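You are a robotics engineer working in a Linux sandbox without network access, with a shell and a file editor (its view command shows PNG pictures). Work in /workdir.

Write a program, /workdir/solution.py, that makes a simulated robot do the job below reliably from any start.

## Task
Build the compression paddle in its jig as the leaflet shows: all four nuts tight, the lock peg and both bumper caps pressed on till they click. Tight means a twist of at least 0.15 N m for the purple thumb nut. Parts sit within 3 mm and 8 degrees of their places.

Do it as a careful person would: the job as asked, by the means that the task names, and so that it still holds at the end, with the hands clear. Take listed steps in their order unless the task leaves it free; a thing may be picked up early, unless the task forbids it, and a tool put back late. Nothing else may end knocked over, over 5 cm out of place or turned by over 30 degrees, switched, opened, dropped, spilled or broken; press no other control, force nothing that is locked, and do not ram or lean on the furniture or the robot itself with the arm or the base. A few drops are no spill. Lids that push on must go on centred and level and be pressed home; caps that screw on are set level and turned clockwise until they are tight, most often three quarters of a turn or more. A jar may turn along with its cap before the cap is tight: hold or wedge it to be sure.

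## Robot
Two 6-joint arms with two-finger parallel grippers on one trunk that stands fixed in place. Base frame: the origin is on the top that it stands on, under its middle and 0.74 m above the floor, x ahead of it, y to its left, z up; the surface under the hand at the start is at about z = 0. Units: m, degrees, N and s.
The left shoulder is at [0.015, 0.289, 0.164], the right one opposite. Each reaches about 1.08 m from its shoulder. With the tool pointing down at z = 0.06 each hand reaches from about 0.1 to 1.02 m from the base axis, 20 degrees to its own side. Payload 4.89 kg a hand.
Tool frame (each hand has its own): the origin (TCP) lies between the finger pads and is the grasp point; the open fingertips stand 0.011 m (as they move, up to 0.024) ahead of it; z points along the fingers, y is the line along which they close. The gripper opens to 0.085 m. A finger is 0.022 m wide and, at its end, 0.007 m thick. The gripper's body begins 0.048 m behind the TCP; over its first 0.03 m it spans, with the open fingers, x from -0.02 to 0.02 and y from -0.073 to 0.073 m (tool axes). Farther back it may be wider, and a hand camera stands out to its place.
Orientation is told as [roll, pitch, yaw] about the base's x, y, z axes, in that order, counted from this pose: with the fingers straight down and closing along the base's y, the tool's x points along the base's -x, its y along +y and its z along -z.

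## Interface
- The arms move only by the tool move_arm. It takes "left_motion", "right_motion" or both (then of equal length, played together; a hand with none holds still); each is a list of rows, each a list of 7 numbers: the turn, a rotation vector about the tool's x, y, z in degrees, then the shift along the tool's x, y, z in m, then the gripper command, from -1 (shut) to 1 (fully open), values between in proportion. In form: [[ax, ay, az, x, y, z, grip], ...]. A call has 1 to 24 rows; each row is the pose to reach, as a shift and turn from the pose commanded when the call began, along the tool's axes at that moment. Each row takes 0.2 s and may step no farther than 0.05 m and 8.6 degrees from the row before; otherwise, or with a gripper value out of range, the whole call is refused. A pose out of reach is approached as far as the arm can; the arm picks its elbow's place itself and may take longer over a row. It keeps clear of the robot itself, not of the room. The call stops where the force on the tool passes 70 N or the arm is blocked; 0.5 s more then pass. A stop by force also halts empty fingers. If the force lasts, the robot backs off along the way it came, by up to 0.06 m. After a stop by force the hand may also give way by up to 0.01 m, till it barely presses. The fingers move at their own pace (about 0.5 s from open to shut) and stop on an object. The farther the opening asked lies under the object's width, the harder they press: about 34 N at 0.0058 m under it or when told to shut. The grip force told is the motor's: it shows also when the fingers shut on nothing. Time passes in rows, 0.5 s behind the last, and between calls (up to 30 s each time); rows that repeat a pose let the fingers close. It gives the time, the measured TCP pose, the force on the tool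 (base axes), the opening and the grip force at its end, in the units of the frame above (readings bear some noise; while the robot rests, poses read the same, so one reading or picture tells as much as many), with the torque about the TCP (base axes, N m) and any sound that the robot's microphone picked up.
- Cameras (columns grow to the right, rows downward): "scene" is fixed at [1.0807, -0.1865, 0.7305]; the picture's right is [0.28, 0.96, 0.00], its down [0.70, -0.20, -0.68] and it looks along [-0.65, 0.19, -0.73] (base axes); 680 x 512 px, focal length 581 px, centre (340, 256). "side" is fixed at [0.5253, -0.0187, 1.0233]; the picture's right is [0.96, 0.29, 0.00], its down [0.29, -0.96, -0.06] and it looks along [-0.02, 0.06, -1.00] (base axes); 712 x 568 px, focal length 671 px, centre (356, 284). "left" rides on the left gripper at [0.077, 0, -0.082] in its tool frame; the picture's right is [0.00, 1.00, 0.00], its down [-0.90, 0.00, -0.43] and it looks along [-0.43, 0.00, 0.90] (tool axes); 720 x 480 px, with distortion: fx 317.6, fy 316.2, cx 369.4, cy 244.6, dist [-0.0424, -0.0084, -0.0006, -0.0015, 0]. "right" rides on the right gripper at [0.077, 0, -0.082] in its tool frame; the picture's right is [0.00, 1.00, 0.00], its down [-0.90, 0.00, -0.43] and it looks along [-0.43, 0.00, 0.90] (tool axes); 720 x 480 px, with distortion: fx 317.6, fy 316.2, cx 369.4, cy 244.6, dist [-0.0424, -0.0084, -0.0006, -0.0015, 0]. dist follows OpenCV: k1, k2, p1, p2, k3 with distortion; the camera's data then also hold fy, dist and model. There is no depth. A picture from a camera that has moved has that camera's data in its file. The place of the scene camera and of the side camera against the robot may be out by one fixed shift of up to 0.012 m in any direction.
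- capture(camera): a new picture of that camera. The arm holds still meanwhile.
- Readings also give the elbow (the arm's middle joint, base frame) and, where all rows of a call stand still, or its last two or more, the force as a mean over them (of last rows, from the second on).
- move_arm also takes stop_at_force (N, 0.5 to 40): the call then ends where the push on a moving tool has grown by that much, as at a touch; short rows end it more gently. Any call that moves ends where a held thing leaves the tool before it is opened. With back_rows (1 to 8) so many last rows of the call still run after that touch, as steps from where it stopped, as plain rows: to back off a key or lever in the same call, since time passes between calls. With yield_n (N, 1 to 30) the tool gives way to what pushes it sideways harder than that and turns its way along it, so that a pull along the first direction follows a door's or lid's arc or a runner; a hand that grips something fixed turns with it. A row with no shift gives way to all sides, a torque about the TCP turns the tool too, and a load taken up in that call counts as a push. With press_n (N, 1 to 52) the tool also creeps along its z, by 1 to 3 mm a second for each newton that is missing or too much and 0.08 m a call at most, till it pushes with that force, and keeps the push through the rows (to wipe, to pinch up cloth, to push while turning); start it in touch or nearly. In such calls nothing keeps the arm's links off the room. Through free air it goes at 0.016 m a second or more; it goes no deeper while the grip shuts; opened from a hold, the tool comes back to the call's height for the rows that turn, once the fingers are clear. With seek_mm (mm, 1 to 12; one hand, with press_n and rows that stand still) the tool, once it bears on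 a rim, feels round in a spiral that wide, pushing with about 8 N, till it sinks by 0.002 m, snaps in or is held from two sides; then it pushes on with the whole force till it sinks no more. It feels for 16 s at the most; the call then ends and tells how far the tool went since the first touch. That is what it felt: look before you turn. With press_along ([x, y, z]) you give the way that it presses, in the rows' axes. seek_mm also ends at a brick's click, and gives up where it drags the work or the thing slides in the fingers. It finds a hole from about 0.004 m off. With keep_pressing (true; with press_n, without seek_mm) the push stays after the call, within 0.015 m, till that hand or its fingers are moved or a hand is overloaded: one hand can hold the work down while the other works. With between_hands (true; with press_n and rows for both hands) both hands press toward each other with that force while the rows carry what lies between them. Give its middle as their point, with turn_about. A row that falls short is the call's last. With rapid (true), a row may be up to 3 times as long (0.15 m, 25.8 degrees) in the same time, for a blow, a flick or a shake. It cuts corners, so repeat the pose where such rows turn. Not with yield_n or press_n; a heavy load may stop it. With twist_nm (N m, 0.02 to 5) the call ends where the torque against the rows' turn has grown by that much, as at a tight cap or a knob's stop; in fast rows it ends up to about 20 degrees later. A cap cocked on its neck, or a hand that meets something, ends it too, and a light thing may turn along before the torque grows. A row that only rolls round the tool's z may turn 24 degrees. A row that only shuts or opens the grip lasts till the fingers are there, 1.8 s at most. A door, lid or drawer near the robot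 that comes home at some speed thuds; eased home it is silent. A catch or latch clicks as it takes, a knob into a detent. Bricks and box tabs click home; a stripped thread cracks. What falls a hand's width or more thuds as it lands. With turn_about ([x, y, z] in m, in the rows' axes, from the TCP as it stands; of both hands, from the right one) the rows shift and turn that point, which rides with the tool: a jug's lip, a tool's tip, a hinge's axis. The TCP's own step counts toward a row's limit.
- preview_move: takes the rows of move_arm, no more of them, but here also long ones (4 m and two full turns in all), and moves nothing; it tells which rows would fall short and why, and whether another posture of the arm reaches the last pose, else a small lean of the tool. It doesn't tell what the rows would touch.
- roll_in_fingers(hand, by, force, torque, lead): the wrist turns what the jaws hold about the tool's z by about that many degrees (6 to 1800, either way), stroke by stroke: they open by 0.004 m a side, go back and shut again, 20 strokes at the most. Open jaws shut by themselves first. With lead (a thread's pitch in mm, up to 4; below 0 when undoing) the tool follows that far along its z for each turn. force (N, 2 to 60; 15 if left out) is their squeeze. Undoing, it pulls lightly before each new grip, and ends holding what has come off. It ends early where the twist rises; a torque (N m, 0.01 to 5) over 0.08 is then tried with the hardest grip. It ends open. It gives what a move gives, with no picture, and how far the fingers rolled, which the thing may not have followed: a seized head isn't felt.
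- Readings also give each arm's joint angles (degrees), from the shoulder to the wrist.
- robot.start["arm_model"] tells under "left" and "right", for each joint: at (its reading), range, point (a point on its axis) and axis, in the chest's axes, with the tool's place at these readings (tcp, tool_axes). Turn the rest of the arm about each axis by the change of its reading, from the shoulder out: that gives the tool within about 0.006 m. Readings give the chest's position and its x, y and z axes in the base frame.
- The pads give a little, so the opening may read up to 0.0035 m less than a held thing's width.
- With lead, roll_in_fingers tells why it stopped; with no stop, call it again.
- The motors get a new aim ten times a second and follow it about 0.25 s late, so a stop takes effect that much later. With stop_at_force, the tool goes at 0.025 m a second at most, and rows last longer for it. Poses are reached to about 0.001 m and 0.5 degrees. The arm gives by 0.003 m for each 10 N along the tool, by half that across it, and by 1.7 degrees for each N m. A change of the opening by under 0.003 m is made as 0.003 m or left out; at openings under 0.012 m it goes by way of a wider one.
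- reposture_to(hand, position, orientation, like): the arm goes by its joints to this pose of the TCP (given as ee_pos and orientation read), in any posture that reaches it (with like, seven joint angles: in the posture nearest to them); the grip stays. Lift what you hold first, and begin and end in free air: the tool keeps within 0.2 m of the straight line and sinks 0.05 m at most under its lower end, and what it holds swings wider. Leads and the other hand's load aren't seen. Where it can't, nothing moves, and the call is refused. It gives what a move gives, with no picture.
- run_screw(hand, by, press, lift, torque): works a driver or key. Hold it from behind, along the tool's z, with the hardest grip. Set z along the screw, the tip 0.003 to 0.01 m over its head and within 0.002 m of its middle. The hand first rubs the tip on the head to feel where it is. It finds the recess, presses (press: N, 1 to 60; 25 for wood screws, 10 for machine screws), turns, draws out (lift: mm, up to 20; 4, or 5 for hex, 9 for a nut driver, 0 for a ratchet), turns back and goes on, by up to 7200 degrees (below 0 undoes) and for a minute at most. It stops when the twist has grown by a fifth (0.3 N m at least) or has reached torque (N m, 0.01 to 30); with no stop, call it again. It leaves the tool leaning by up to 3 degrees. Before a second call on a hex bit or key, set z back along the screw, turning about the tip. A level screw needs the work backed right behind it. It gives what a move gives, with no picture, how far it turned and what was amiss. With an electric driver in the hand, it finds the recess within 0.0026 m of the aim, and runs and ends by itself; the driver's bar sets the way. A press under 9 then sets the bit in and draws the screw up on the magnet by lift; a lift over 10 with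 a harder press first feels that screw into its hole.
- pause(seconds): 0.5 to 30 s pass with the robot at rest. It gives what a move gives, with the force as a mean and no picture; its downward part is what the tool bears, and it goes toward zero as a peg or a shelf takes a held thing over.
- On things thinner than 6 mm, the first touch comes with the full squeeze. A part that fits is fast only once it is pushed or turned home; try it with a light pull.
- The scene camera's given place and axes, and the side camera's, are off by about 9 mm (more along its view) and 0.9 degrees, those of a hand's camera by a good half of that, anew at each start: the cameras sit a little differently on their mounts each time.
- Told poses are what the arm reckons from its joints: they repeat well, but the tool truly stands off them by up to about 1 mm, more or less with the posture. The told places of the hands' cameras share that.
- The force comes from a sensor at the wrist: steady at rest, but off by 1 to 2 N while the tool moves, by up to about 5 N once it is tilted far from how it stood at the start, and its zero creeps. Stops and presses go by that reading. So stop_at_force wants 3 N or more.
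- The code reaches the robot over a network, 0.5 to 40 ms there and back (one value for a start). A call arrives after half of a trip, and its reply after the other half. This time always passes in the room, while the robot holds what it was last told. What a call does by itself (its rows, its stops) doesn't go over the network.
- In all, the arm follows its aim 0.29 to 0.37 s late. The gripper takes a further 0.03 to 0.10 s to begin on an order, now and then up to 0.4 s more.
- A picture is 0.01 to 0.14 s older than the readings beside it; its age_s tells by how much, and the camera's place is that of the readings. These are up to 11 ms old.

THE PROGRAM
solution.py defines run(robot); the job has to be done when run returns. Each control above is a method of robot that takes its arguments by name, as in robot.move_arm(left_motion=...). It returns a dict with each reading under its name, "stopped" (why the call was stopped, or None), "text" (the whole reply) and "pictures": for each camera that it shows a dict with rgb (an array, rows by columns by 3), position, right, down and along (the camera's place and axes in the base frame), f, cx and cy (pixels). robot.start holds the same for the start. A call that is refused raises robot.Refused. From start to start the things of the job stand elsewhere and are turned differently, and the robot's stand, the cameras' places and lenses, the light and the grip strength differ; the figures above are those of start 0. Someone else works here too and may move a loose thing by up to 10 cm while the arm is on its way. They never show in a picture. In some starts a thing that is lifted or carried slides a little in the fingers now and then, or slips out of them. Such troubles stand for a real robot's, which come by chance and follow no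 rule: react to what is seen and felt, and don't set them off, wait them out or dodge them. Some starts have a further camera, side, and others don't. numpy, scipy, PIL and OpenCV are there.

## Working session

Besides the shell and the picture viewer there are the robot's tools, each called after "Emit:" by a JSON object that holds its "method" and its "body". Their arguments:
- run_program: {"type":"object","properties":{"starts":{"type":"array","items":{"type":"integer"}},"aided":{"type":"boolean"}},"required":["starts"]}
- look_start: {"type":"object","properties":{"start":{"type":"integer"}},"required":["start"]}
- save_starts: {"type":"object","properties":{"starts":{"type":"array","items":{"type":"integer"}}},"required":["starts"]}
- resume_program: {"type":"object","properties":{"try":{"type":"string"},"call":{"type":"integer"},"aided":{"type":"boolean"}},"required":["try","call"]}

Start 0 reads:
clock: 0.0
left_ee_pos: [0.5499, 0.1102, 0.3055]
left_orientation: [0.0, 0.0, 0.0]
left_force: [0.0, 0.0, 0.0]
left_moment: [0.0, 0.0, 0.0]
left_grip_width: 0.0852
left_grip_force: 0.0
left_joint angles: [19.0, 10.0, 0.0, 85.1, 95.1, 90.0, 18.9]
left_elbow: [0.127, 0.389, 0.5831]
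right_ee_pos: [0.5482, -0.313, 0.2822]
right_orientation: [0.0, 0.0, 0.0]
right_force: [0.0, 0.0, 0.0]
right_moment: [0.0, 0.0, 0.0]
right_grip_width: 0.0852
right_grip_force: 0.0
right_joint angles: [-3.2, -0.7, 0.0, 100.2, 99.5, 90.0, -3.2]
right_elbow: [0.055, -0.4129, 0.5891]
chest position: [-0.0002, 0.0001, 0.164]
chest axes: [[1.0, 0.0002, 0.0], [-0.0002, 1.0, 0.0], [0.0, 0.0, 1.0]]
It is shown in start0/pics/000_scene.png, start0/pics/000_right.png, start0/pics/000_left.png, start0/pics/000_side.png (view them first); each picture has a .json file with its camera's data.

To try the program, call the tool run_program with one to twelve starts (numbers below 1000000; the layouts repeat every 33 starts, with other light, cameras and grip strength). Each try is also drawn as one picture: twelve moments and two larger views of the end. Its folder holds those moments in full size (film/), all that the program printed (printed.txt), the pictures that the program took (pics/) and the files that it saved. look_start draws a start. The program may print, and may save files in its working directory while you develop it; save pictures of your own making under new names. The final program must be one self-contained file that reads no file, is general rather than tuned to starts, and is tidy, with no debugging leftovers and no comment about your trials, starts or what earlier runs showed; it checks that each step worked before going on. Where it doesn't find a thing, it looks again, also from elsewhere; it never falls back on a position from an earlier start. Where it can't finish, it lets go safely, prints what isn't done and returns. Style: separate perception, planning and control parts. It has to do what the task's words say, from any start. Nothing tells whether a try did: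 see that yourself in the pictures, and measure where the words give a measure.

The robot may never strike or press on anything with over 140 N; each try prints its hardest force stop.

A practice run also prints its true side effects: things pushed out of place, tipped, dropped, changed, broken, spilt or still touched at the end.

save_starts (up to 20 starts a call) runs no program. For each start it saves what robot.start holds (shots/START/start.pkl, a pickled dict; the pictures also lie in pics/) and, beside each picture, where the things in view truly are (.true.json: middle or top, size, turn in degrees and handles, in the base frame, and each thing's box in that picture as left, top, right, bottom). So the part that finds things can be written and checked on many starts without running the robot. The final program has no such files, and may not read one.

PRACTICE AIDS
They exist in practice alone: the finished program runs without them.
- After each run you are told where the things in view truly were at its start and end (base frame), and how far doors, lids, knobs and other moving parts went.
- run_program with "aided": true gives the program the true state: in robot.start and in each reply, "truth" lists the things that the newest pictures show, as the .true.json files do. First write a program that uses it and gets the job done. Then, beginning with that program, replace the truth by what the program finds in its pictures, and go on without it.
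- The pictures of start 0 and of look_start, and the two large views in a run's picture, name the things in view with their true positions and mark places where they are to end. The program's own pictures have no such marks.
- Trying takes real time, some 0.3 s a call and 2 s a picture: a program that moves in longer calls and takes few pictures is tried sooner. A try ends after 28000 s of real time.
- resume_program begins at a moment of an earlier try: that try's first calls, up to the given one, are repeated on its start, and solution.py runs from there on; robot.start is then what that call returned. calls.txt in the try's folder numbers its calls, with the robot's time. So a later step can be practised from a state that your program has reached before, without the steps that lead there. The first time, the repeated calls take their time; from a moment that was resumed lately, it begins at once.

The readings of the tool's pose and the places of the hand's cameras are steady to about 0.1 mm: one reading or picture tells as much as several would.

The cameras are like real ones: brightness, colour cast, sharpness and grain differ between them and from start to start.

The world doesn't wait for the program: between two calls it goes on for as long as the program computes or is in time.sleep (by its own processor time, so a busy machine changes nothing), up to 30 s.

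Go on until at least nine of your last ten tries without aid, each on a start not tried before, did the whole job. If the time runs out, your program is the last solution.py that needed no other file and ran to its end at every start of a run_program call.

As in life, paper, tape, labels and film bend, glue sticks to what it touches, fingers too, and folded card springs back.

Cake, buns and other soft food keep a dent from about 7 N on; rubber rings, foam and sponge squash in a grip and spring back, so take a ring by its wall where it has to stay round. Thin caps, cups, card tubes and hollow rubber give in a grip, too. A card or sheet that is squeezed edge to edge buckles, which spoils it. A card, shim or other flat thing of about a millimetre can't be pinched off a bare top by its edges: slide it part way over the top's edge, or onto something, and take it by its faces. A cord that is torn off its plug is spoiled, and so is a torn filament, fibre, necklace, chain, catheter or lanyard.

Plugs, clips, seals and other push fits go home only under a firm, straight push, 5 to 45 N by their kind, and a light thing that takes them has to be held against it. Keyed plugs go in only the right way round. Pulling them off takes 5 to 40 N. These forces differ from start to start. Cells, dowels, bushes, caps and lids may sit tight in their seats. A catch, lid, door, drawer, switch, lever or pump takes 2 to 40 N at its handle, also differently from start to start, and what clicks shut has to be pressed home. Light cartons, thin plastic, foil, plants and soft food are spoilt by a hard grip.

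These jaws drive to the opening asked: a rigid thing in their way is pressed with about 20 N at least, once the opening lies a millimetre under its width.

```bash
cd /workdir; ls -laR . | head -50; cat start0/pics/*.json; nproc; free -g; python3 -c "import cv2, scipy, numpy; print(cv2.__version__, scipy.__version__, numpy.__version__)"; pip list 2>/dev/null
```

```text
.:
total 16
drwxr-xr-x  4 agent agent 4096 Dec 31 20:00 .
drwxr-xr-x 22 root  root  4096 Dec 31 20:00 ..
drwxr-xr-x  2 agent agent 4096 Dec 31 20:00 pics
drwxr-xr-x  3 agent agent 4096 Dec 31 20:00 start0

./pics:
total 8
drwxr-xr-x 2 agent agent 4096 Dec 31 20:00 .
drwxr-xr-x 4 agent agent 4096 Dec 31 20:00 ..

./start0:
total 12
drwxr-xr-x 3 agent agent 4096 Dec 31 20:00 .
drwxr-xr-x 4 agent agent 4096 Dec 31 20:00 ..
drwxr-xr-x 2 agent agent 4096 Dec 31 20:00 pics

./start0/pics:
total 1796
drwxr-xr-x 2 agent agent   4096 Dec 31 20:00 .
drwxr-xr-x 3 agent agent   4096 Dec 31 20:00 ..
-rw-r--r-- 1 agent agent    276 Jan  1  1970 000_left.json
-rw-r--r-- 1 agent agent 368415 Jan  1  1970 000_left.png
-rw-r--r-- 1 agent agent    275 Jan  1  1970 000_right.json
-rw-r--r-- 1 agent agent 442643 Jan  1  1970 000_right.png
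-rw-r--r-- 1 agent agent    198 Jan  1  1970 000_scene.json
-rw-r--r-- 1 agent agent 476625 Jan  1  1970 000_scene.png
-rw-r--r-- 1 agent agent    196 Jan  1  1970 000_side.json
-rw-r--r-- 1 agent agent 517909 Jan  1  1970 000_side.png
{"position": [0.4732, 0.1101, 0.3862], "right": [0.0006, 1.0, 0.0027], "down": [0.9027, -0.0016, 0.4304], "along": [0.4304, 0.0022, -0.9027], "f": 317.6, "cx": 369.4, "cy": 244.6, "fy": 316.2, "dist": [-0.0424, -0.0084, -0.0006, -0.0015, 0], "model": "radial", "age_s": 0.099}{"position": [0.4702, -0.3134, 0.3641], "right": [-0.0, 1.0, 0.0025], "down": [0.9026, -0.0011, 0.4306], "along": [0.4306, 0.0024, -0.9026], "f": 317.6, "cx": 369.4, "cy": 244.6, "fy": 316.2, "dist": [-0.0424, -0.0084, -0.0006, -0.0015, 0], "model": "radial", "age_s": 0.113}{"position": [1.0807, -0.1865, 0.7305], "right": [0.2772, 0.9608, 0.0], "down": [0.7041, -0.2031, -0.6804], "along": [-0.6538, 0.1886, -0.7328], "f": 581.4, "cx": 340.0, "cy": 256.0, "age_s": 0.098}{"position": [0.5253, -0.0187, 1.0233], "right": [0.9576, 0.288, 0.0], "down": [0.2875, -0.956, -0.0578], "along": [-0.0166, 0.0553, -0.9983], "f": 671.3, "cx": 356.0, "cy": 284.0, "age_s": 0.122}2
               total        used        free      shared  buff/cache   available
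Mem:               3           0           3           0           0           3
Swap:              0           0           0
4.12.0 1.16.1 2.3.5
```

View /workdir/start0/pics/000_scene.png

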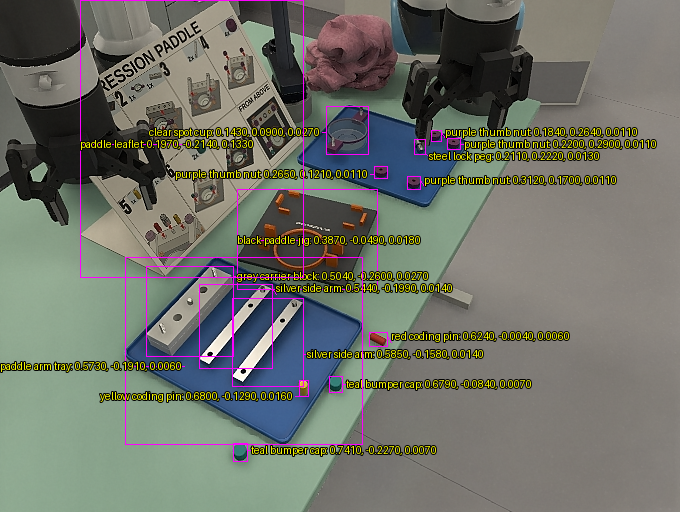

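View /workdir/start0/pics/000_side.png

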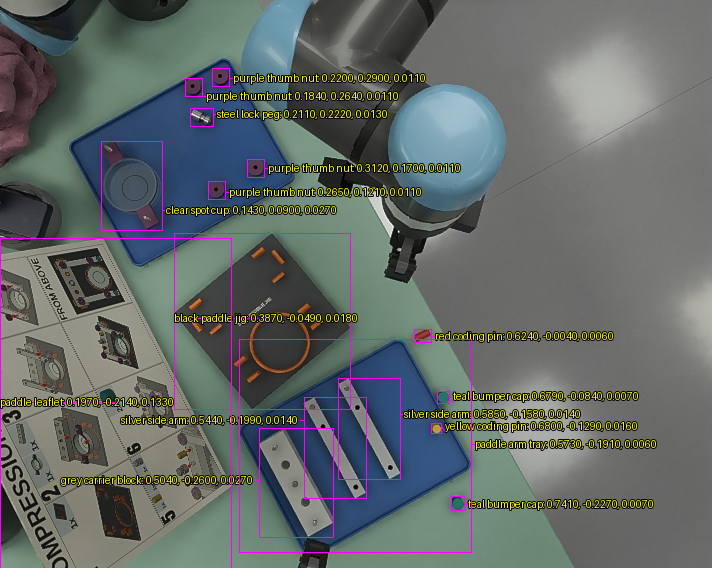

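View /workdir/start0/pics/000_left.png

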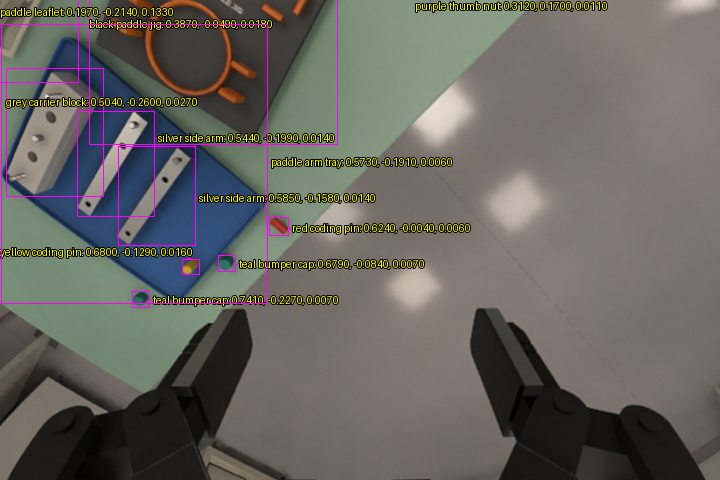

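View /workdir/start0/pics/000_right.png

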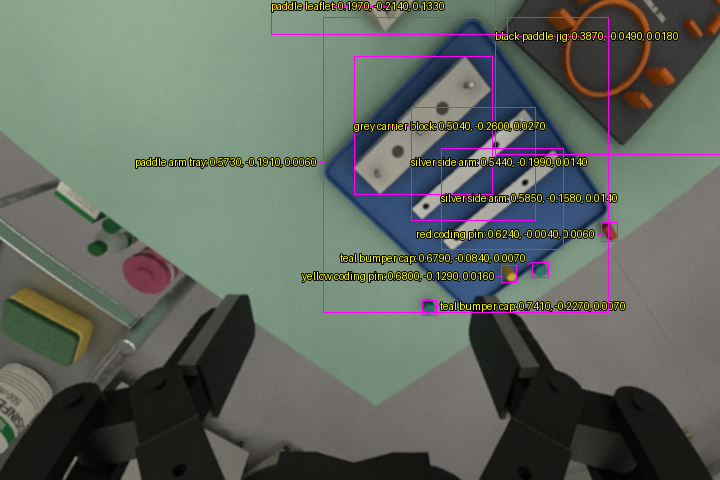

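Emit:
{"method": "save_starts", "body": {"starts": [0,1,2,3,4,5,6,7,8,9,10,11,12,13,14,15,16,17,18,19]}}

```text
shots/0: start.pkl, pics/000_scene.true.json, pics/000_right.true.json, pics/000_left.true.json, pics/000_side.true.json
shots/1: start.pkl, pics/000_scene.true.json, pics/000_right.true.json, pics/000_left.true.json, pics/000_side.true.json
shots/2: start.pkl, pics/000_scene.true.json, pics/000_right.true.json, pics/000_left.true.json, pics/000_side.true.json
shots/3: start.pkl, pics/000_scene.true.json, pics/000_right.true.json, pics/000_left.true.json, pics/000_side.true.json
shots/4: start.pkl, pics/000_scene.true.json, pics/000_right.true.json, pics/000_left.true.json, pics/000_side.true.json
shots/5: start.pkl, pics/000_scene.true.json, pics/000_right.true.json, pics/000_left.true.json, pics/000_side.true.json
shots/6: start.pkl, pics/000_scene.true.json, pics/000_right.true.json, pics/000_left.true.json, pics/000_side.true.json
shots/7: start.pkl, pics/000_scene.true.json, pics/000_right.true.json, pics/000_left.true.json, pics/000_side.true.json
shots/8: start.pkl, pics/000_scene.true.json, pics/000_right.true.json, pics/000_left.true.json, pics/000_side.true.json
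shots/9: start.pkl, pics/000_scene.true.json, pics/000_right.true.json, pics/000_left.true.json, pics/000_side.true.json
shots/10: start.pkl, pics/000_scene.true.json, pics/000_right.true.json, pics/000_left.true.json, pics/000_side.true.json
shots/11: start.pkl, pics/000_scene.true.json, pics/000_right.true.json, pics/000_left.true.json, pics/000_side.true.json
shots/12: start.pkl, pics/000_scene.true.json, pics/000_right.true.json, pics/000_left.true.json, pics/000_side.true.json
shots/13: start.pkl, pics/000_scene.true.json, pics/000_right.true.json, pics/000_left.true.json, pics/000_side.true.json
shots/14: start.pkl, pics/000_scene.true.json, pics/000_right.true.json, pics/000_left.true.json, pics/000_side.true.json
shots/15: start.pkl, pics/000_scene.true.json, pics/000_right.true.json, pics/000_left.true.json, pics/000_side.true.json
shots/16: start.pkl, pics/000_scene.true.json, pics/000_right.true.json, pics/000_left.true.json, pics/000_side.true.json
shots/17: start.pkl, pics/000_scene.true.json, pics/000_right.true.json, pics/000_left.true.json, pics/000_side.true.json
shots/18: start.pkl, pics/000_scene.true.json, pics/000_right.true.json, pics/000_left.true.json, pics/000_side.true.json
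shots/19: start.pkl, pics/000_scene.true.json, pics/000_right.true.json, pics/000_left.true.json, pics/000_side.true.json
```

```bash
cd /workdir; ls -R shots | head -40
```

```text
shots:
0
1
10
11
12
13
14
15
16
17
18
19
2
3
4
5
6
7
8
9

shots/0:
pics
start.pkl

shots/0/pics:
000_left.json
000_left.png
000_left.true.json
000_right.json
000_right.png
000_right.true.json
000_scene.json
000_scene.png
000_scene.true.json
000_side.json
000_side.png
000_side.true.json
```

```bash
cd /workdir; cat shots/0/pics/000_scene.true.json; echo; python3 -c "
import pickle
d=pickle.load(open('shots/0/start.pkl','rb'))
for k,v in d.items():
    if k=='pictures':
        for c,p in v.items(): print(c,{a:(b if a!='rgb' else b.shape) for a,b in p.items()})
    else: print(k,':',v)
"
```

```text
{"time_s": 0.0, "things": [{"name": "black paddle jig", "centre": [0.387, -0.049, 0.018], "size": [0.19, 0.186, 0.035], "yaw": 56.0, "tilt": 0, "foot_top_z": [0.0, 0.035], "box": [237, 189, 377, 289]}, {"name": "grey carrier block", "centre": [0.504, -0.26, 0.027], "size": [0.15, 0.04, 0.046], "yaw": 135.0, "tilt": 0, "foot_top_z": [0.004, 0.051], "box": [146, 266, 233, 356]}, {"name": "clear spot cup", "centre": [0.143, 0.09, 0.027], "size": [0.142, 0.08, 0.046], "yaw": 136.0, "tilt": 0, "foot_top_z": [0.004, 0.051], "box": [326, 106, 368, 154]}, {"name": "silver side arm", "centre": [0.544, -0.199, 0.014], "size": [0.018, 0.158, 0.02], "yaw": -135.0, "tilt": 0, "foot_top_z": [0.004, 0.024], "box": [199, 284, 272, 368]}, {"name": "red coding pin", "centre": [0.624, -0.004, 0.006], "size": [0.012, 0.012, 0.024], "yaw": 132.0, "tilt": 90, "foot_top_z": [-0.002, 0.014], "box": [369, 332, 387, 346]}, {"name": "silver side arm", "centre": [0.585, -0.158, 0.014], "size": [0.018, 0.158, 0.02], "yaw":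 -135.0, "tilt": 0, "foot_top_z": [0.004, 0.024], "box": [232, 298, 303, 386]}, {"name": "yellow coding pin", "centre": [0.68, -0.129, 0.016], "size": [0.012, 0.012, 0.024], "yaw": 143.0, "tilt": 0, "foot_top_z": [0.004, 0.028], "box": [299, 380, 308, 396]}, {"name": "purple thumb nut", "centre": [0.265, 0.121, 0.011], "size": [0.024, 0.024, 0.014], "yaw": 136.0, "tilt": 0, "foot_top_z": [0.004, 0.018], "box": [374, 166, 387, 178]}, {"name": "purple thumb nut", "centre": [0.184, 0.264, 0.011], "size": [0.024, 0.024, 0.014], "yaw": -35.0, "tilt": 0, "foot_top_z": [0.004, 0.018], "box": [431, 130, 441, 141]}, {"name": "purple thumb nut", "centre": [0.312, 0.17, 0.011], "size": [0.024, 0.024, 0.014], "yaw": 136.0, "tilt": 0, "foot_top_z": [0.004, 0.018], "box": [407, 176, 420, 189]}, {"name": "purple thumb nut", "centre": [0.22, 0.29, 0.011], "size": [0.024, 0.024, 0.014], "yaw": -110.0, "tilt": 0, "foot_top_z": [0.004, 0.018], "box": [447, 138, 460, 149]}, {"name": "teal bumper cap", "centre": [0.741, -0.227, 0.007], "size": [0.017, 0.017, 0.014], "yaw": -81.0, "tilt": 0, "foot_top_z": [0.0, 0.014], "box": [233, 443, 247, 461]}, {"name": "teal bumper cap", "centre": [0.679, -0.084, 0.007], "size": [0.017, 0.017, 0.014], "yaw": 128.0, "tilt": 0, "foot_top_z": [0.0, 0.014], "box": [329, 376, 342, 392]}, {"name": "steel lock peg", "centre": [0.211, 0.222, 0.013], "size": [0.018, 0.018, 0.03], "yaw": -10.0, "tilt": 94, "foot_top_z": [0.003, 0.023], "box": [414, 139, 425, 154]}, {"name": "paddle arm tray", "centre": [0.573, -0.191, 0.006], "size": [0.22, 0.28, 0.012], "yaw": 135.0, "tilt": 0, "foot_top_z": [0.0, 0.012], "box": [125, 257, 362, 444]}, {"name": "paddle leaflet", "centre": [0.197, -0.214, 0.133], "size": [0.42, 0.193, 0.265], "yaw": 134.0, "tilt": 0, "foot_top_z":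 [0.0, 0.265], "box": [80, 0, 303, 277]}]}
stopped : None
text : clock: 0.0
left_ee_pos: [0.5499, 0.1102, 0.3055]
left_orientation: [0.0, 0.0, 0.0]
left_force: [0.0, 0.0, 0.0]
left_moment: [0.0, 0.0, 0.0]
left_grip_width: 0.0852
left_grip_force: 0.0
left_joint angles: [19.0, 10.0, 0.0, 85.1, 95.1, 90.0, 18.9]
left_elbow: [0.127, 0.389, 0.5831]
right_ee_pos: [0.5482, -0.313, 0.2822]
right_orientation: [0.0, 0.0, 0.0]
right_force: [0.0, 0.0, 0.0]
right_moment: [0.0, 0.0, 0.0]
right_grip_width: 0.0852
right_grip_force: 0.0
right_joint angles: [-3.2, -0.7, 0.0, 100.2, 99.5, 90.0, -3.2]
right_elbow: [0.055, -0.4129, 0.5891]
chest position: [-0.0002, 0.0001, 0.164]
chest axes: [[1.0, 0.0002, 0.0], [-0.0002, 1.0, 0.0], [0.0, 0.0, 1.0]]
clock : 0.0
left_ee_pos : [0.5499, 0.1102, 0.3055]
left_orientation : [0.0, 0.0, 0.0]
left_force : [0.0, 0.0, 0.0]
left_moment : [0.0, 0.0, 0.0]
left_grip_width : 0.0852
left_grip_force : 0.0
left_joint angles : [19.0, 10.0, 0.0, 85.1, 95.1, 90.0, 18.9]
left_elbow : [0.127, 0.389, 0.5831]
right_ee_pos : [0.5482, -0.313, 0.2822]
right_orientation : [0.0, 0.0, 0.0]
right_force : [0.0, 0.0, 0.0]
right_moment : [0.0, 0.0, 0.0]
right_grip_width : 0.0852
right_grip_force : 0.0
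right_joint angles : [-3.2, -0.7, 0.0, 100.2, 99.5, 90.0, -3.2]
right_elbow : [0.055, -0.4129, 0.5891]
chest position : [-0.0002, 0.0001, 0.164]
chest axes : [[1.0, 0.0002, 0.0], [-0.0002, 1.0, 0.0], [0.0, 0.0, 1.0]]
scene {'position': array([ 1.0807, -0.1865,  0.7305]), 'right': array([0.2772, 0.9608, 0.    ]), 'down': array([ 0.7041, -0.2031, -0.6804]), 'along': array([-0.6538,  0.1886, -0.7328]), 'f': 581.4, 'cx': 340.0, 'cy': 256.0, 'age_s': 0.098, 'rgb': (512, 680, 3)}
right {'position': array([ 0.4702, -0.3134,  0.3641]), 'right': array([-0.    ,  1.    ,  0.0025]), 'down': array([ 0.9026, -0.0011,  0.4306]), 'along': array([ 0.4306,  0.0024, -0.9026]), 'f': 317.6, 'cx': 369.4, 'cy': 244.6, 'fy': 316.2, 'dist': array([-0.0424, -0.0084, -0.0006, -0.0015,  0.    ]), 'model': 'radial', 'age_s': 0.113, 'rgb': (480, 720, 3)}
left {'position': array([0.4732, 0.1101, 0.3862]), 'right': array([6.0e-04, 1.0e+00, 2.7e-03]), 'down': array([ 0.9027, -0.0016,  0.4304]), 'along': array([ 0.4304,  0.0022, -0.9027]), 'f': 317.6, 'cx': 369.4, 'cy': 244.6, 'fy': 316.2, 'dist': array([-0.0424, -0.0084, -0.0006, -0.0015,  0.    ]), 'model': 'radial', 'age_s': 0.099, 'rgb': (480, 720, 3)}
side {'position': array([ 0.5253, -0.0187,  1.0233]), 'right': array([0.9576, 0.288 , 0.    ]), 'down': array([ 0.2875, -0.956 , -0.0578]), 'along': array([-0.0166,  0.0553, -0.9983]), 'f': 671.3, 'cx': 356.0, 'cy': 284.0, 'age_s': 0.122, 'rgb': (568, 712, 3)}
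arm_model : {'left': {'at': [18.96, 10.0, 0.0, 85.1, 95.08, 90.02, 18.92], 'range': [[-170.0, 170.0], [-95.0, 112.0], [0.0, 0.0], [2.0, 164.0], [-66.0, 273.0], [-170.0, 170.0], [-175.0, 175.0]], 'point': [[0.06, 0.42, 0.0], [0.0152, 0.2895, 0.0], [0.0152, 0.2895, 0.0], [0.1275, 0.3894, 0.4186], [0.4968, 0.2625, 0.3837], [0.4555, 0.1424, 0.3837], [0.5501, 0.11, 0.2837]], 'axis': [[0.0, 0.0, -1.0], [0.3249, 0.9457, 0.0], [0.0, 0.0, 0.0], [0.3249, 0.9457, 0.0], [-0.3249, -0.9457, 0.0], [0.9457, -0.3249, -0.0003], [0.0002, -0.0004, 1.0]], 'slides': [False, False, False, False, False, False, False], 'tcp': [0.55, 0.11, 0.1417], 'tool_axes': [[-1.0, 0.0007, 0.0002], [0.0007, 1.0, 0.0004], [-0.0002, 0.0004, -1.0]]}, 'right': {'at': [-3.21, -0.69, 0.0, 100.2, 99.52, 89.98, -3.19], 'range': [[-170.0, 170.0], [-95.0, 112.0], [0.0, 0.0], [2.0, 164.0], [-66.0, 273.0], [-170.0, 170.0], [-175.0, 175.0]], 'point': [[0.06, -0.42, 0.0], [0.0677, -0.2822, 0.0], [0.0677, -0.2822, 0.0], [0.0553, -0.4127, 0.425], [0.4413, -0.4344, 0.3603], [0.4484, -0.3076, 0.3603], [0.5483, -0.3131, 0.2603]], 'axis': [[0.0, 0.0, 1.0], [0.056, 0.9984, 0.0], [0.0, 0.0, 0.0], [0.056, 0.9984, 0.0], [-0.056, -0.9984, 0.0], [-0.9984, 0.056, -0.0002], [0.0002, 0.0003, -1.0]], 'slides': [False, False, False, False, False, False, False], 'tcp': [0.5483, -0.3131, 0.1183], 'tool_axes': [[-1.0, 0.0003, -0.0002], [0.0003, 1.0, 0.0003], [0.0002, 0.0003, -1.0]]}}
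```

```bash
cd /workdir; mkdir -p dev; cat > dev/mont.py <<'E'
import sys,cv2,numpy as np
def mont(files,cols,out,scale=1.0):
    ims=[cv2.imread(f) if isinstance(f,str) else f for f in files]
    ims=[cv2.resize(i,None,fx=scale,fy=scale,interpolation=cv2.INTER_AREA if scale<1 else cv2.INTER_CUBIC) for i in ims]
    h=max(i.shape[0] for i in ims);w=max(i.shape[1] for i in ims)
    rows=(len(ims)+cols-1)//cols
    M=np.zeros((rows*h,cols*w,3),np.uint8)
    for k,i in enumerate(ims):
        M[k//cols*h:k//cols*h+i.shape[0],k%cols*w:k%cols*w+i.shape[1]]=i
    cv2.imwrite(out,M)
if __name__=='__main__':
    mont(sys.argv[4:],int(sys.argv[2]),sys.argv[1],float(sys.argv[3]))
E
python3 dev/mont.py dev/m.png 3 0.9 shots/{0,1,2,3,4,5}/pics/000_scene.png
```

```text
(no output)
```

View /workdir/dev/m.png

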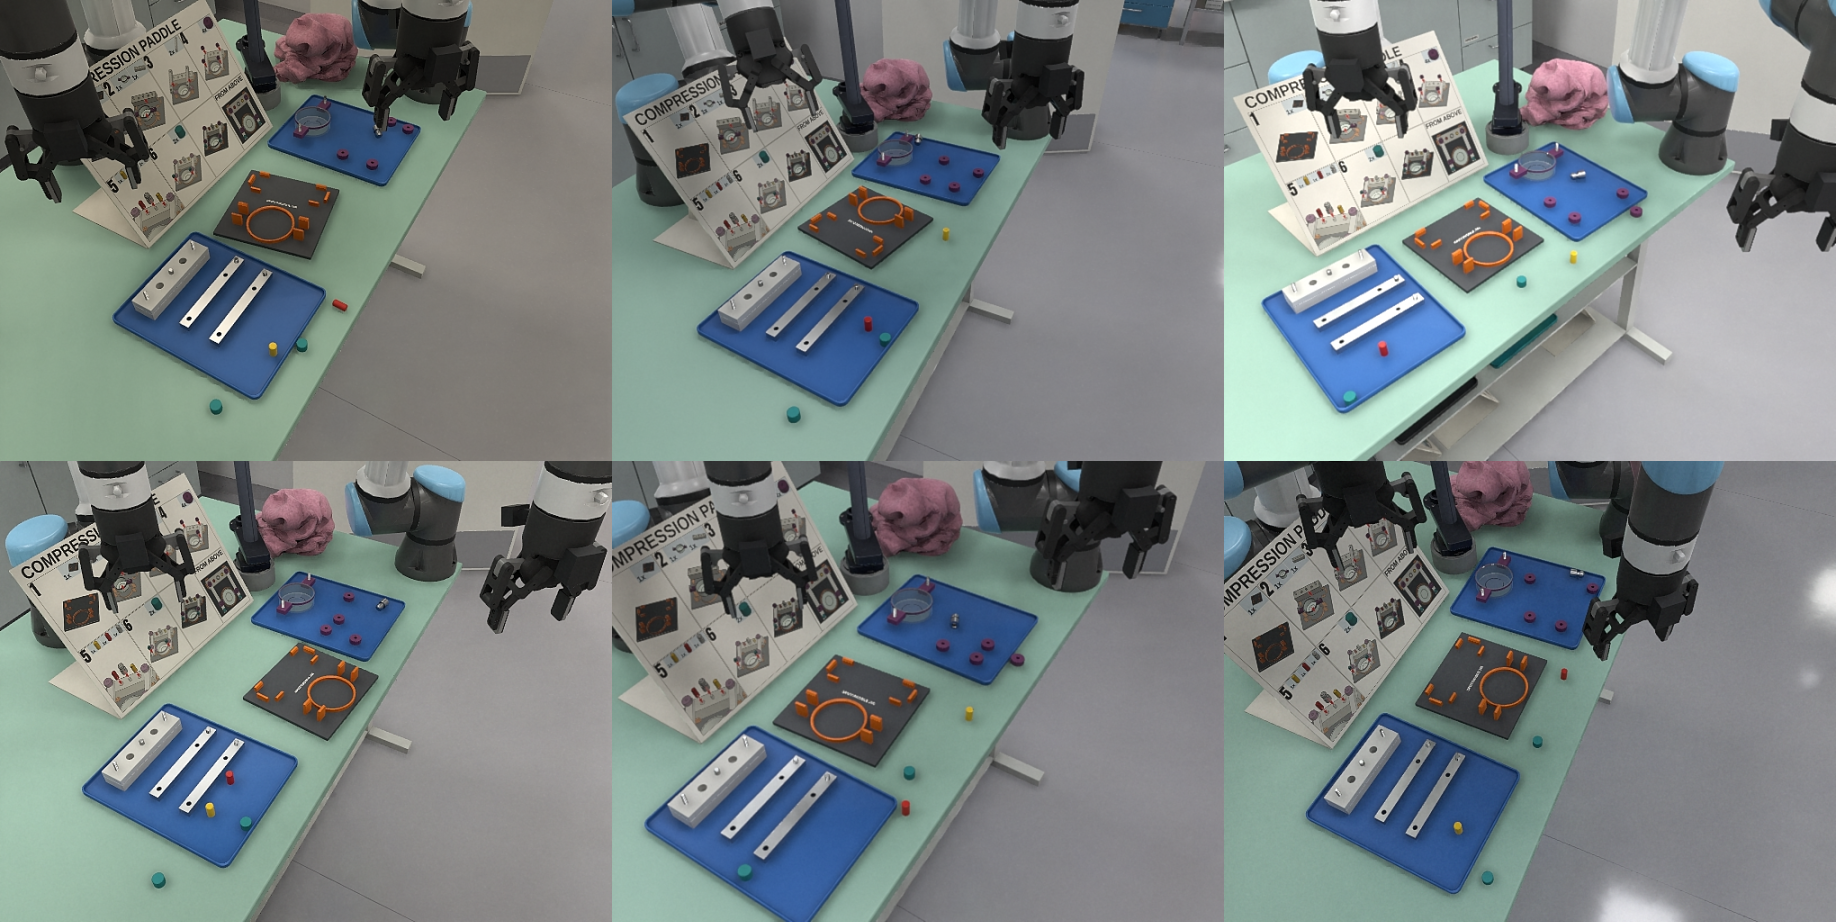

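Emit:
{"method": "save_starts", "body": {"starts": [20,21,22,23,24,25,26,27,28,29,30,31,32,33,34,35,66,67]}}

```text
shots/20: start.pkl, pics/000_scene.true.json, pics/000_right.true.json, pics/000_left.true.json, pics/000_side.true.json
shots/21: start.pkl, pics/000_scene.true.json, pics/000_right.true.json, pics/000_left.true.json, pics/000_side.true.json
shots/22: start.pkl, pics/000_scene.true.json, pics/000_right.true.json, pics/000_left.true.json, pics/000_side.true.json
shots/23: start.pkl, pics/000_scene.true.json, pics/000_right.true.json, pics/000_left.true.json, pics/000_side.true.json
shots/24: start.pkl, pics/000_scene.true.json, pics/000_right.true.json, pics/000_left.true.json, pics/000_side.true.json
shots/25: start.pkl, pics/000_scene.true.json, pics/000_right.true.json, pics/000_left.true.json, pics/000_side.true.json
shots/26: start.pkl, pics/000_scene.true.json, pics/000_right.true.json, pics/000_left.true.json, pics/000_side.true.json
shots/27: start.pkl, pics/000_scene.true.json, pics/000_right.true.json, pics/000_left.true.json, pics/000_side.true.json
shots/28: start.pkl, pics/000_scene.true.json, pics/000_right.true.json, pics/000_left.true.json, pics/000_side.true.json
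shots/29: start.pkl, pics/000_scene.true.json, pics/000_right.true.json, pics/000_left.true.json, pics/000_side.true.json
shots/30: start.pkl, pics/000_scene.true.json, pics/000_right.true.json, pics/000_left.true.json, pics/000_side.true.json
shots/31: start.pkl, pics/000_scene.true.json, pics/000_right.true.json, pics/000_left.true.json, pics/000_side.true.json
shots/32: start.pkl, pics/000_scene.true.json, pics/000_right.true.json, pics/000_left.true.json, pics/000_side.true.json
shots/33: start.pkl, pics/000_scene.true.json, pics/000_right.true.json, pics/000_left.true.json, pics/000_side.true.json
shots/34: start.pkl, pics/000_scene.true.json, pics/000_right.true.json, pics/000_left.true.json, pics/000_side.true.json
shots/35: start.pkl, pics/000_scene.true.json, pics/000_right.true.json, pics/000_left.true.json, pics/000_side.true.json
shots/66: start.pkl, pics/000_scene.true.json, pics/000_right.true.json, pics/000_left.true.json, pics/000_side.true.json
shots/67: start.pkl, pics/000_scene.true.json, pics/000_right.true.json, pics/000_left.true.json, pics/000_side.true.json
```

```bash
cd /workdir; cat > dev/tab.py <<'E'
import json,glob,os,collections,numpy as np
def truth(s):
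    T={}
    out=[]
    for f in glob.glob(f'/workdir/shots/{s}/pics/*.true.json'):
        for t in json.load(open(f))['things']:
            k=(t['name'],tuple(t['centre']))
            T[k]=t
    return list(T.values())
if __name__=='__main__':
    S=sorted(int(x) for x in os.listdir('/workdir/shots'))
    by=collections.defaultdict(list)
    for s in S:
        for t in truth(s): by[t['name']].append((s,t))
    for n,l in by.items():
        c=np.array([t['centre'] for s,t in l])
        print(n,len(l),'x',c[:,0].min(),c[:,0].max(),'y',c[:,1].min(),c[:,1].max(),'z',sorted(set(c[:,2])),set(tuple(t['size']) for s,t in l))
        print('   yaw',[int(t['yaw']) for s,t in l][:40])
        print('   tilt',[(s,t['tilt']) for s,t in l if t['tilt']>0])
    print([s for s in S if os.path.exists(f'/workdir/shots/{s}/pics/000_side.png')])
E
python3 dev/tab.py
```

```text
black paddle jig 38 x 0.322 0.418 y -0.083 0.021 z [np.float64(0.018)] {(0.19, 0.186, 0.035)}
   yaw [56, -148, 135, 130, 49, 135, -50, 135, 135, 135, 135, -134, -145, 135, 135, 128, 135, 135, -53, 135, 135, -50, 135, 135, 135, 135, 135, 135, 135, -46, 114, 135, 135, 56, -148, 135, 56, -148]
   tilt []
grey carrier block 38 x 0.454 0.525 y -0.321 -0.218 z [np.float64(0.027)] {(0.15, 0.04, 0.046)}
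   yaw [135, 131, 131, 135, 135, 132, 135, 135, 132, 132, 136, 135, 133, 135, 137, 135, 144, 135, 137, 135, 132, 134, 135, 139, 135, 140, 136, 135, 135, 133, 135, 139, 130, 135, 131, 131, 135, 131]
   tilt []
clear spot cup 38 x 0.086 0.22 y 0.05 0.175 z [np.float64(0.027)] {(0.142, 0.08, 0.046)}
   yaw [136, 134, 133, 135, 135, 137, -41, 156, 138, 135, 127, 120, 135, 130, 121, -98, -44, 134, -59, 135, 132, 133, -49, 130, 135, 132, 130, -56, 136, -52, 135, 127, 128, 136, 134, 133, 136, 134]
   tilt []
silver side arm 76 x 0.492 0.598 y -0.257 -0.12 z [np.float64(0.014)] {(0.018, 0.158, 0.02)}
   yaw [-135, -135, -139, -139, -139, -139, -135, -135, -135, -135, -138, -138, -135, -135, -135, -135, -138, -138, -138, -138, -134, -134, -135, -135, -137, -137, -135, -135, -133, -133, -135, -135, -126, -126, -135, -135, -133, -133, -135, -135]
   tilt []
red coding pin 38 x 0.377 0.704 y -0.174 0.13 z [np.float64(0.006), np.float64(0.012), np.float64(0.016)] {(0.012, 0.012, 0.024)}
   yaw [132, 50, -103, 127, -168, -91, 141, -72, -17, 23, -33, 141, 17, -146, 153, -19, -121, 136, 89, 179, -117, 17, 19, -29, -152, -15, 125, -94, 114, 49, 119, -2, 30, 132, 50, -103, 132, 50]
   tilt [(0, 90), (33, 90), (66, 90)]
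yellow coding pin 38 x 0.405 0.68 y -0.212 0.127 z [np.float64(0.012), np.float64(0.016)] {(0.012, 0.012, 0.024)}
   yaw [143, 37, -153, 10, 27, 37, 158, -6, -173, -69, -60, 40, 141, -81, -120, 117, 24, 36, 39, 97, 38, -104, -179, -131, 131, -150, 141, 110, -89, 82, -117, 101, -135, 143, 37, -153, 143, 37]
   tilt []
purple thumb nut 152 x 0.117 0.353 y 0.041 0.357 z [np.float64(0.007), np.float64(0.011)] {(0.024, 0.024, 0.014)}
   yaw [136, -35, 136, -110, 134, 158, 134, -104, 133, 90, 133, 179, 135, -118, 135, 76, 135, -39, 135, 45, 137, -41, 137, -13, 143, -25, 143, 76, 131, -12, 131, -70, 138, -161, 138, 72, 135, 49, 135, -158]
   tilt []
teal bumper cap 76 x 0.431 0.774 y -0.367 0.147 z [np.float64(0.007), np.float64(0.011)] {(0.017, 0.017, 0.014)}
   yaw [-81, 128, -131, -162, -112, 111, 102, -41, 176, -137, -114, 59, -20, 135, -142, -66, -67, -153, -173, -163, 131, -123, 145, -122, -21, 129, -148, 15, -130, -131, -88, -91, -34, -120, 142, 122, -97, 42, -138, -10]
   tilt []
steel lock peg 38 x 0.06 0.351 y 0.093 0.28 z [np.float64(0.009), np.float64(0.013)] {(0.018, 0.018, 0.03)}
   yaw [-10, -26, -76, -57, 161, 60, -4, 122, -163, 119, -33, -165, -117, -70, -141, 141, 31, 37, -47, 79, 57, -136, 143, -51, 24, 57, -34, 79, -110, -105, 142, -24, -173, -10, -26, -76, -10, -26]
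   tilt [(0, 94), (1, 94), (2, 94), (3, 94), (4, 94), (5, 94), (6, 94), (7, 94), (8, 94), (9, 94), (10, 94), (11, 94), (12, 94), (13, 94), (14, 94), (15, 94), (16, 94), (17, 94), (18, 94), (19, 94), (20, 94), (21, 94), (22, 94), (23, 94), (24, 94), (25, 94), (26, 94), (27, 94), (28, 94), (29, 94), (30, 94), (31, 94), (32, 94), (33, 94), (34, 94), (35, 94), (66, 94), (67, 94)]
paddle arm tray 38 x 0.521 0.589 y -0.248 -0.153 z [np.float64(0.006)] {(0.22, 0.28, 0.012)}
   yaw [135, 131, 131, 135, 135, 132, 135, 135, 132, 132, 136, 135, 133, 135, 137, 135, 144, 135, 137, 135, 132, 134, 135, 139, 135, 140, 136, 135, 135, 133, 135, 139, 130, 135, 131, 131, 135, 131]
   tilt []
paddle leaflet 33 x 0.159 0.221 y -0.268 -0.213 z [np.float64(0.133)] {(0.42, 0.193, 0.265)}
   yaw [134, 135, 135, 133, 135, 134, 135, 134, 135, 130, 134, 136, 133, 133, 132, 133, 129, 123, 132, 134, 134, 132, 135, 140, 129, 132, 131, 135, 135, 134, 135, 135, 135]
   tilt []
paddle cup tray 2 x 0.193 0.234 y 0.179 0.195 z [np.float64(0.006)] {(0.22, 0.28, 0.012)}
   yaw [138, 140]
   tilt []Traceback (most recent call last):
  File "/workdir/dev/tab.py", line 17, in <module>
    print(n,len(l),'x',c[:,0].min(),c[:,0].max(),'y',c[:,1].min(),c[:,1].max(),'z',sorted(set(c[:,2])),set(tuple(t['size']) for s,t in l))
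                                                                                                       ~~~^^^^^^^^^^^^^^^^^^^^^^^^^^^^^^^
  File "/workdir/dev/tab.py", line 17, in <genexpr>
    print(n,len(l),'x',c[:,0].min(),c[:,0].max(),'y',c[:,1].min(),c[:,1].max(),'z',sorted(set(c[:,2])),set(tuple(t['size']) for s,t in l))
                                                                                                                 ~^^^^^^^^
KeyError: 'size'
```

```bash
cd /workdir; python3 - <<'E'
import sys; sys.path.insert(0,'dev')
from tab import *
S=sorted(int(x) for x in os.listdir('/workdir/shots'))
for s in S:
    for t in truth(s):
        if 'size' not in t or not any(k in t['name'] for k in ['jig','block','cup','arm','pin','nut','cap','peg','leaflet']): print(s,t)
print([s for s in S if not os.path.exists(f'/workdir/shots/{s}/pics/000_side.png')])
import pickle
for s in S:
    d=pickle.load(open(f'shots/{s}/start.pkl','rb'))
    P=d['pictures']
    print(s,d['left_ee_pos'],d['right_ee_pos'],d['left_orientation'],np.round(P['scene']['position'],2),P['scene']['f'],P['scene']['rgb'].shape[:2],np.round(P['side']['position'],2) if 'side' in P else None,P['left']['f'],P['left']['rgb'].shape[:2], d['chest position'])
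E
```

```text
33 {'name': 'sponge', 'centre': [0.728, -0.714, 0.08], 'corners': [[0.727, -0.768, 0.067], [0.779, -0.695, 0.067], [0.73, -0.66, 0.067], [0.678, -0.734, 0.081]], 'top_z': 0.096}
66 {'name': 'sponge', 'centre': [0.728, -0.714, 0.08], 'corners': [[0.727, -0.768, 0.067], [0.779, -0.694, 0.067], [0.73, -0.66, 0.067], [0.678, -0.733, 0.081]], 'top_z': 0.096}
[]
0 [0.5499, 0.1102, 0.3055] [0.5482, -0.313, 0.2822] [0.0, 0.0, 0.0] [ 1.08 -0.19  0.73] 581.4 (512, 680) [ 0.53 -0.02  1.02] 317.6 (480, 720) [-0.0002, 0.0001, 0.164]
1 [0.5462, 0.1272, 0.2675] [0.3737, -0.2021, 0.272] [0.0, 0.1, 0.0] [ 1.15 -0.27  0.64] 598.3 (512, 680) [0.34 0.29 1.  ] 317.6 (480, 720) [0.0, -0.0, 0.164]
2 [0.6586, 0.3419, 0.2702] [0.4381, -0.1824, 0.2923] [0.0, 0.0, -0.1] [1.16 0.04 0.7 ] 632.2 (512, 680) [0.45 0.39 0.97] 317.6 (480, 720) [-0.0001, -0.0, 0.1639]
3 [0.6422, 0.2343, 0.3031] [0.4141, -0.2329, 0.2737] [0.0, 0.0, 0.0] [ 1.09 -0.2   0.72] 595.6 (512, 680) [0.63 0.19 0.99] 317.6 (480, 720) [0.0, -0.0001, 0.1639]
4 [0.5291, 0.1881, 0.337] [0.3394, -0.1885, 0.2192] [0.0, 0.0, 0.0] [ 1.06 -0.15  0.72] 676.0 (512, 680) [0.56 0.06 1.  ] 317.6 (480, 720) [0.0001, 0.0, 0.1641]
5 [0.5515, 0.1033, 0.2708] [0.3429, -0.1822, 0.3477] [0.1, 0.0, 0.0] [ 0.91 -0.2   0.81] 582.7 (512, 680) [0.43 0.22 0.99] 317.6 (480, 720) [-0.0002, -0.0002, 0.164]
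6 [0.5817, 0.1602, 0.272] [0.3329, -0.2012, 0.2862] [-0.1, 0.1, 0.0] [ 1.11 -0.22  0.62] 620.0 (512, 680) [0.5  0.19 1.  ] 317.6 (480, 720) [0.0001, 0.0001, 0.1641]
7 [0.6055, 0.2218, 0.2911] [0.531, -0.1811, 0.2525] [0.0, 0.0, 0.0] [0.32 0.77 0.59] 660.4 (512, 680) [0.82 0.06 0.99] 317.6 (480, 720) [0.0001, 0.0001, 0.1642]
8 [0.5582, 0.2357, 0.2459] [0.6621, -0.2585, 0.242] [0.0, 0.1, 0.0] [ 1.15 -0.16  0.59] 601.0 (512, 680) [0.58 0.15 1.  ] 317.6 (480, 720) [0.0001, 0.0, 0.1642]
9 [0.5389, 0.1551, 0.2385] [0.3513, -0.1655, 0.2406] [0.0, 0.2, 0.1] [ 0.99 -0.36  0.72] 578.9 (512, 680) [0.44 0.19 1.01] 317.6 (480, 720) [-0.0001, 0.0001, 0.164]
10 [0.5495, 0.1128, 0.3463] [0.3984, -0.2583, 0.3226] [0.0, 0.0, 0.0] [ 1.04 -0.09  0.8 ] 593.7 (512, 680) [ 0.13 -0.02  0.96] 317.6 (480, 720) [-0.0, -0.0001, 0.1639]
11 [0.5064, 0.2412, 0.3384] [0.6096, -0.1828, 0.2554] [-0.1, 0.0, 0.0] [0.28 0.78 0.61] 634.3 (512, 680) [0.58 0.13 1.04] 317.6 (480, 720) [-0.0, -0.0, 0.164]
12 [0.5426, 0.1422, 0.3246] [0.4089, -0.2414, 0.3164] [0.0, 0.0, 0.0] [ 1.02 -0.08  0.82] 655.5 (512, 680) [0.45 0.2  1.02] 317.6 (480, 720) [-0.0001, -0.0002, 0.1641]
13 [0.6189, 0.1271, 0.2381] [0.4254, -0.211, 0.3479] [0.0, 0.0, 0.0] [ 1.03 -0.22  0.8 ] 583.4 (512, 680) [0.52 0.1  1.04] 317.6 (480, 720) [-0.0, -0.0001, 0.1641]
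14 [0.5459, 0.1289, 0.3309] [0.3132, -0.2298, 0.3] [0.2, 0.1, 0.1] [ 1.16 -0.11  0.64] 622.6 (512, 680) [ 0.36 -0.05  1.05] 317.6 (480, 720) [-0.0, -0.0001, 0.1638]
15 [0.5222, 0.2048, 0.2438] [0.3225, -0.2162, 0.2723] [0.0, 0.0, 0.0] [ 1.08 -0.23  0.68] 588.4 (512, 680) [0.45 0.24 0.99] 317.6 (480, 720) [0.0, 0.0001, 0.1641]
16 [0.5231, 0.3222, 0.3426] [0.531, -0.1814, 0.2732] [0.0, 0.0, 0.0] [1.03 0.02 0.83] 665.1 (512, 680) [0.47 0.24 1.04] 317.6 (480, 720) [-0.0001, -0.0, 0.1641]
17 [0.5377, 0.1604, 0.2631] [0.4063, -0.246, 0.2597] [0.0, 0.0, 0.0] [ 1.11 -0.31  0.67] 610.8 (512, 680) [0.64 0.04 1.03] 317.6 (480, 720) [0.0, -0.0001, 0.1639]
18 [0.5555, 0.214, 0.2641] [0.5289, -0.1872, 0.3235] [0.1, 0.0, 0.2] [ 1.31 -0.42  0.93] 703.4 (512, 680) [ 0.78 -0.14  0.96] 317.6 (480, 720) [0.0, 0.0001, 0.1641]
19 [0.5494, 0.1135, 0.2624] [0.3301, -0.2052, 0.2824] [0.0, 0.0, 0.0] [ 0.92 -0.31  0.84] 529.3 (512, 680) [0.49 0.12 1.01] 317.6 (480, 720) [0.0, 0.0002, 0.1641]
20 [0.5249, 0.1979, 0.289] [0.3382, -0.1913, 0.2788] [0.0, 0.0, 0.0] [ 1.07 -0.15  0.68] 679.2 (512, 680) [0.52 0.07 1.01] 317.6 (480, 720) [0.0001, 0.0002, 0.1641]
21 [0.6265, 0.1567, 0.2857] [0.3733, -0.202, 0.1677] [0.0, 0.0, 0.0] [0.47 0.72 0.65] 621.7 (512, 680) [ 0.7  -0.05  1.02] 317.6 (480, 720) [-0.0, -0.0, 0.164]
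22 [0.6415, 0.1934, 0.2531] [0.4886, -0.2746, 0.2912] [0.1, 0.0, -0.1] [ 1.18 -0.22  0.65] 655.5 (512, 680) [0.65 0.23 1.  ] 317.6 (480, 720) [-0.0, 0.0001, 0.1639]
23 [0.5914, 0.2102, 0.2402] [0.4248, -0.2117, 0.3194] [0.0, 0.0, 0.0] [ 1.05 -0.2   0.76] 582.1 (512, 680) [0.63 0.23 0.99] 317.6 (480, 720) [0.0, 0.0002, 0.164]
24 [0.5425, 0.1425, 0.247] [0.3252, -0.2115, 0.2725] [0.0, 0.0, 0.0] [ 1.06 -0.3   0.7 ] 600.9 (512, 680) [ 0.54 -0.03  1.02] 317.6 (480, 720) [0.0001, 0.0001, 0.1641]
25 [0.5391, 0.1556, 0.2708] [0.6041, -0.3171, 0.3325] [0.0, 0.0, 0.0] [ 1.13 -0.07  0.75] 599.8 (512, 680) [ 0.47 -0.05  1.05] 317.6 (480, 720) [0.0, 0.0, 0.1642]
26 [0.5479, 0.257, 0.2921] [0.6068, -0.3126, 0.281] [0.0, 0.0, 0.0] [1.49 0.04 0.76] 703.4 (512, 680) [0.71 0.08 0.97] 317.6 (480, 720) [0.0, 0.0001, 0.164]
27 [0.5655, 0.2444, 0.3248] [0.4113, -0.2375, 0.3347] [0.0, -0.1, 0.0] [ 1.17 -0.13  0.66] 621.6 (512, 680) [0.7  0.01 1.01] 317.6 (480, 720) [-0.0002, -0.0, 0.1641]
28 [0.6236, 0.2669, 0.3114] [0.4408, -0.1767, 0.3277] [0.0, 0.0, 0.0] [ 1.04 -0.14  0.81] 599.9 (512, 680) [0.53 0.11 1.02] 317.6 (480, 720) [-0.0001, 0.0, 0.164]
29 [0.5276, 0.1888, 0.3088] [0.3374, -0.192, 0.3473] [0.0, 0.0, 0.0] [ 1.26 -0.41  0.99] 703.4 (512, 680) [0.77 0.11 0.97] 317.6 (480, 720) [0.0, -0.0002, 0.164]
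30 [0.6043, 0.2543, 0.2867] [0.495, -0.2639, 0.3272] [0.0, 0.0, 0.0] [ 1.1  -0.13  0.71] 682.1 (512, 680) [0.5  0.22 1.  ] 317.6 (480, 720) [-0.0001, -0.0001, 0.164]
31 [0.5502, 0.1111, 0.2811] [0.4339, -0.1937, 0.2842] [0.0, 0.0, 0.0] [ 1.16 -0.17  0.65] 601.8 (512, 680) [0.57 0.07 1.02] 317.6 (480, 720) [-0.0, 0.0, 0.164]
32 [0.5923, 0.1649, 0.325] [0.479, -0.2924, 0.3109] [0.0, 0.0, 0.0] [ 1.1  -0.25  0.65] 614.6 (512, 680) [0.62 0.08 1.  ] 317.6 (480, 720) [-0.0, 0.0001, 0.164]
33 [0.5324, 0.1775, 0.3021] [0.6507, -0.3322, 0.2909] [-0.1, 0.0, 0.0] [ 1.02 -0.23  0.78] 558.9 (512, 680) [ 0.37 -0.14  1.  ] 317.6 (480, 720) [-0.0002, 0.0001, 0.1638]
34 [0.5437, 0.1381, 0.3154] [0.3736, -0.2017, 0.1681] [0.0, 0.0, -0.1] [ 1.05 -0.19  0.79] 598.0 (512, 680) [0.32 0.1  1.04] 317.6 (480, 720) [0.0, 0.0001, 0.164]
35 [0.5856, 0.2654, 0.3165] [0.424, -0.214, 0.3049] [0.0, 0.0, 0.0] [ 1.3  -0.15  0.99] 703.4 (512, 680) [0.53 0.14 1.  ] 317.6 (480, 720) [0.0001, -0.0001, 0.1639]
66 [0.6408, 0.1782, 0.249] [0.5664, -0.3708, 0.2804] [0.0, -0.1, 0.0] [ 1.3  -0.24  1.02] 703.4 (512, 680) [0.52 0.11 1.03] 317.6 (480, 720) [-0.0001, 0.0, 0.1639]
67 [0.5487, 0.1182, 0.3361] [0.3737, -0.2014, 0.2724] [-0.1, 0.0, 0.0] [ 1.05 -0.16  0.8 ] 609.6 (512, 680) [0.38 0.27 1.02] 317.6 (480, 720) [0.0001, -0.0001, 0.164]
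```

```bash
cd /workdir; python3 dev/mont.py dev/m.png 3 0.9 shots/{7,11,21,16,18,26}/pics/000_scene.png
```

```text
(no output)
```

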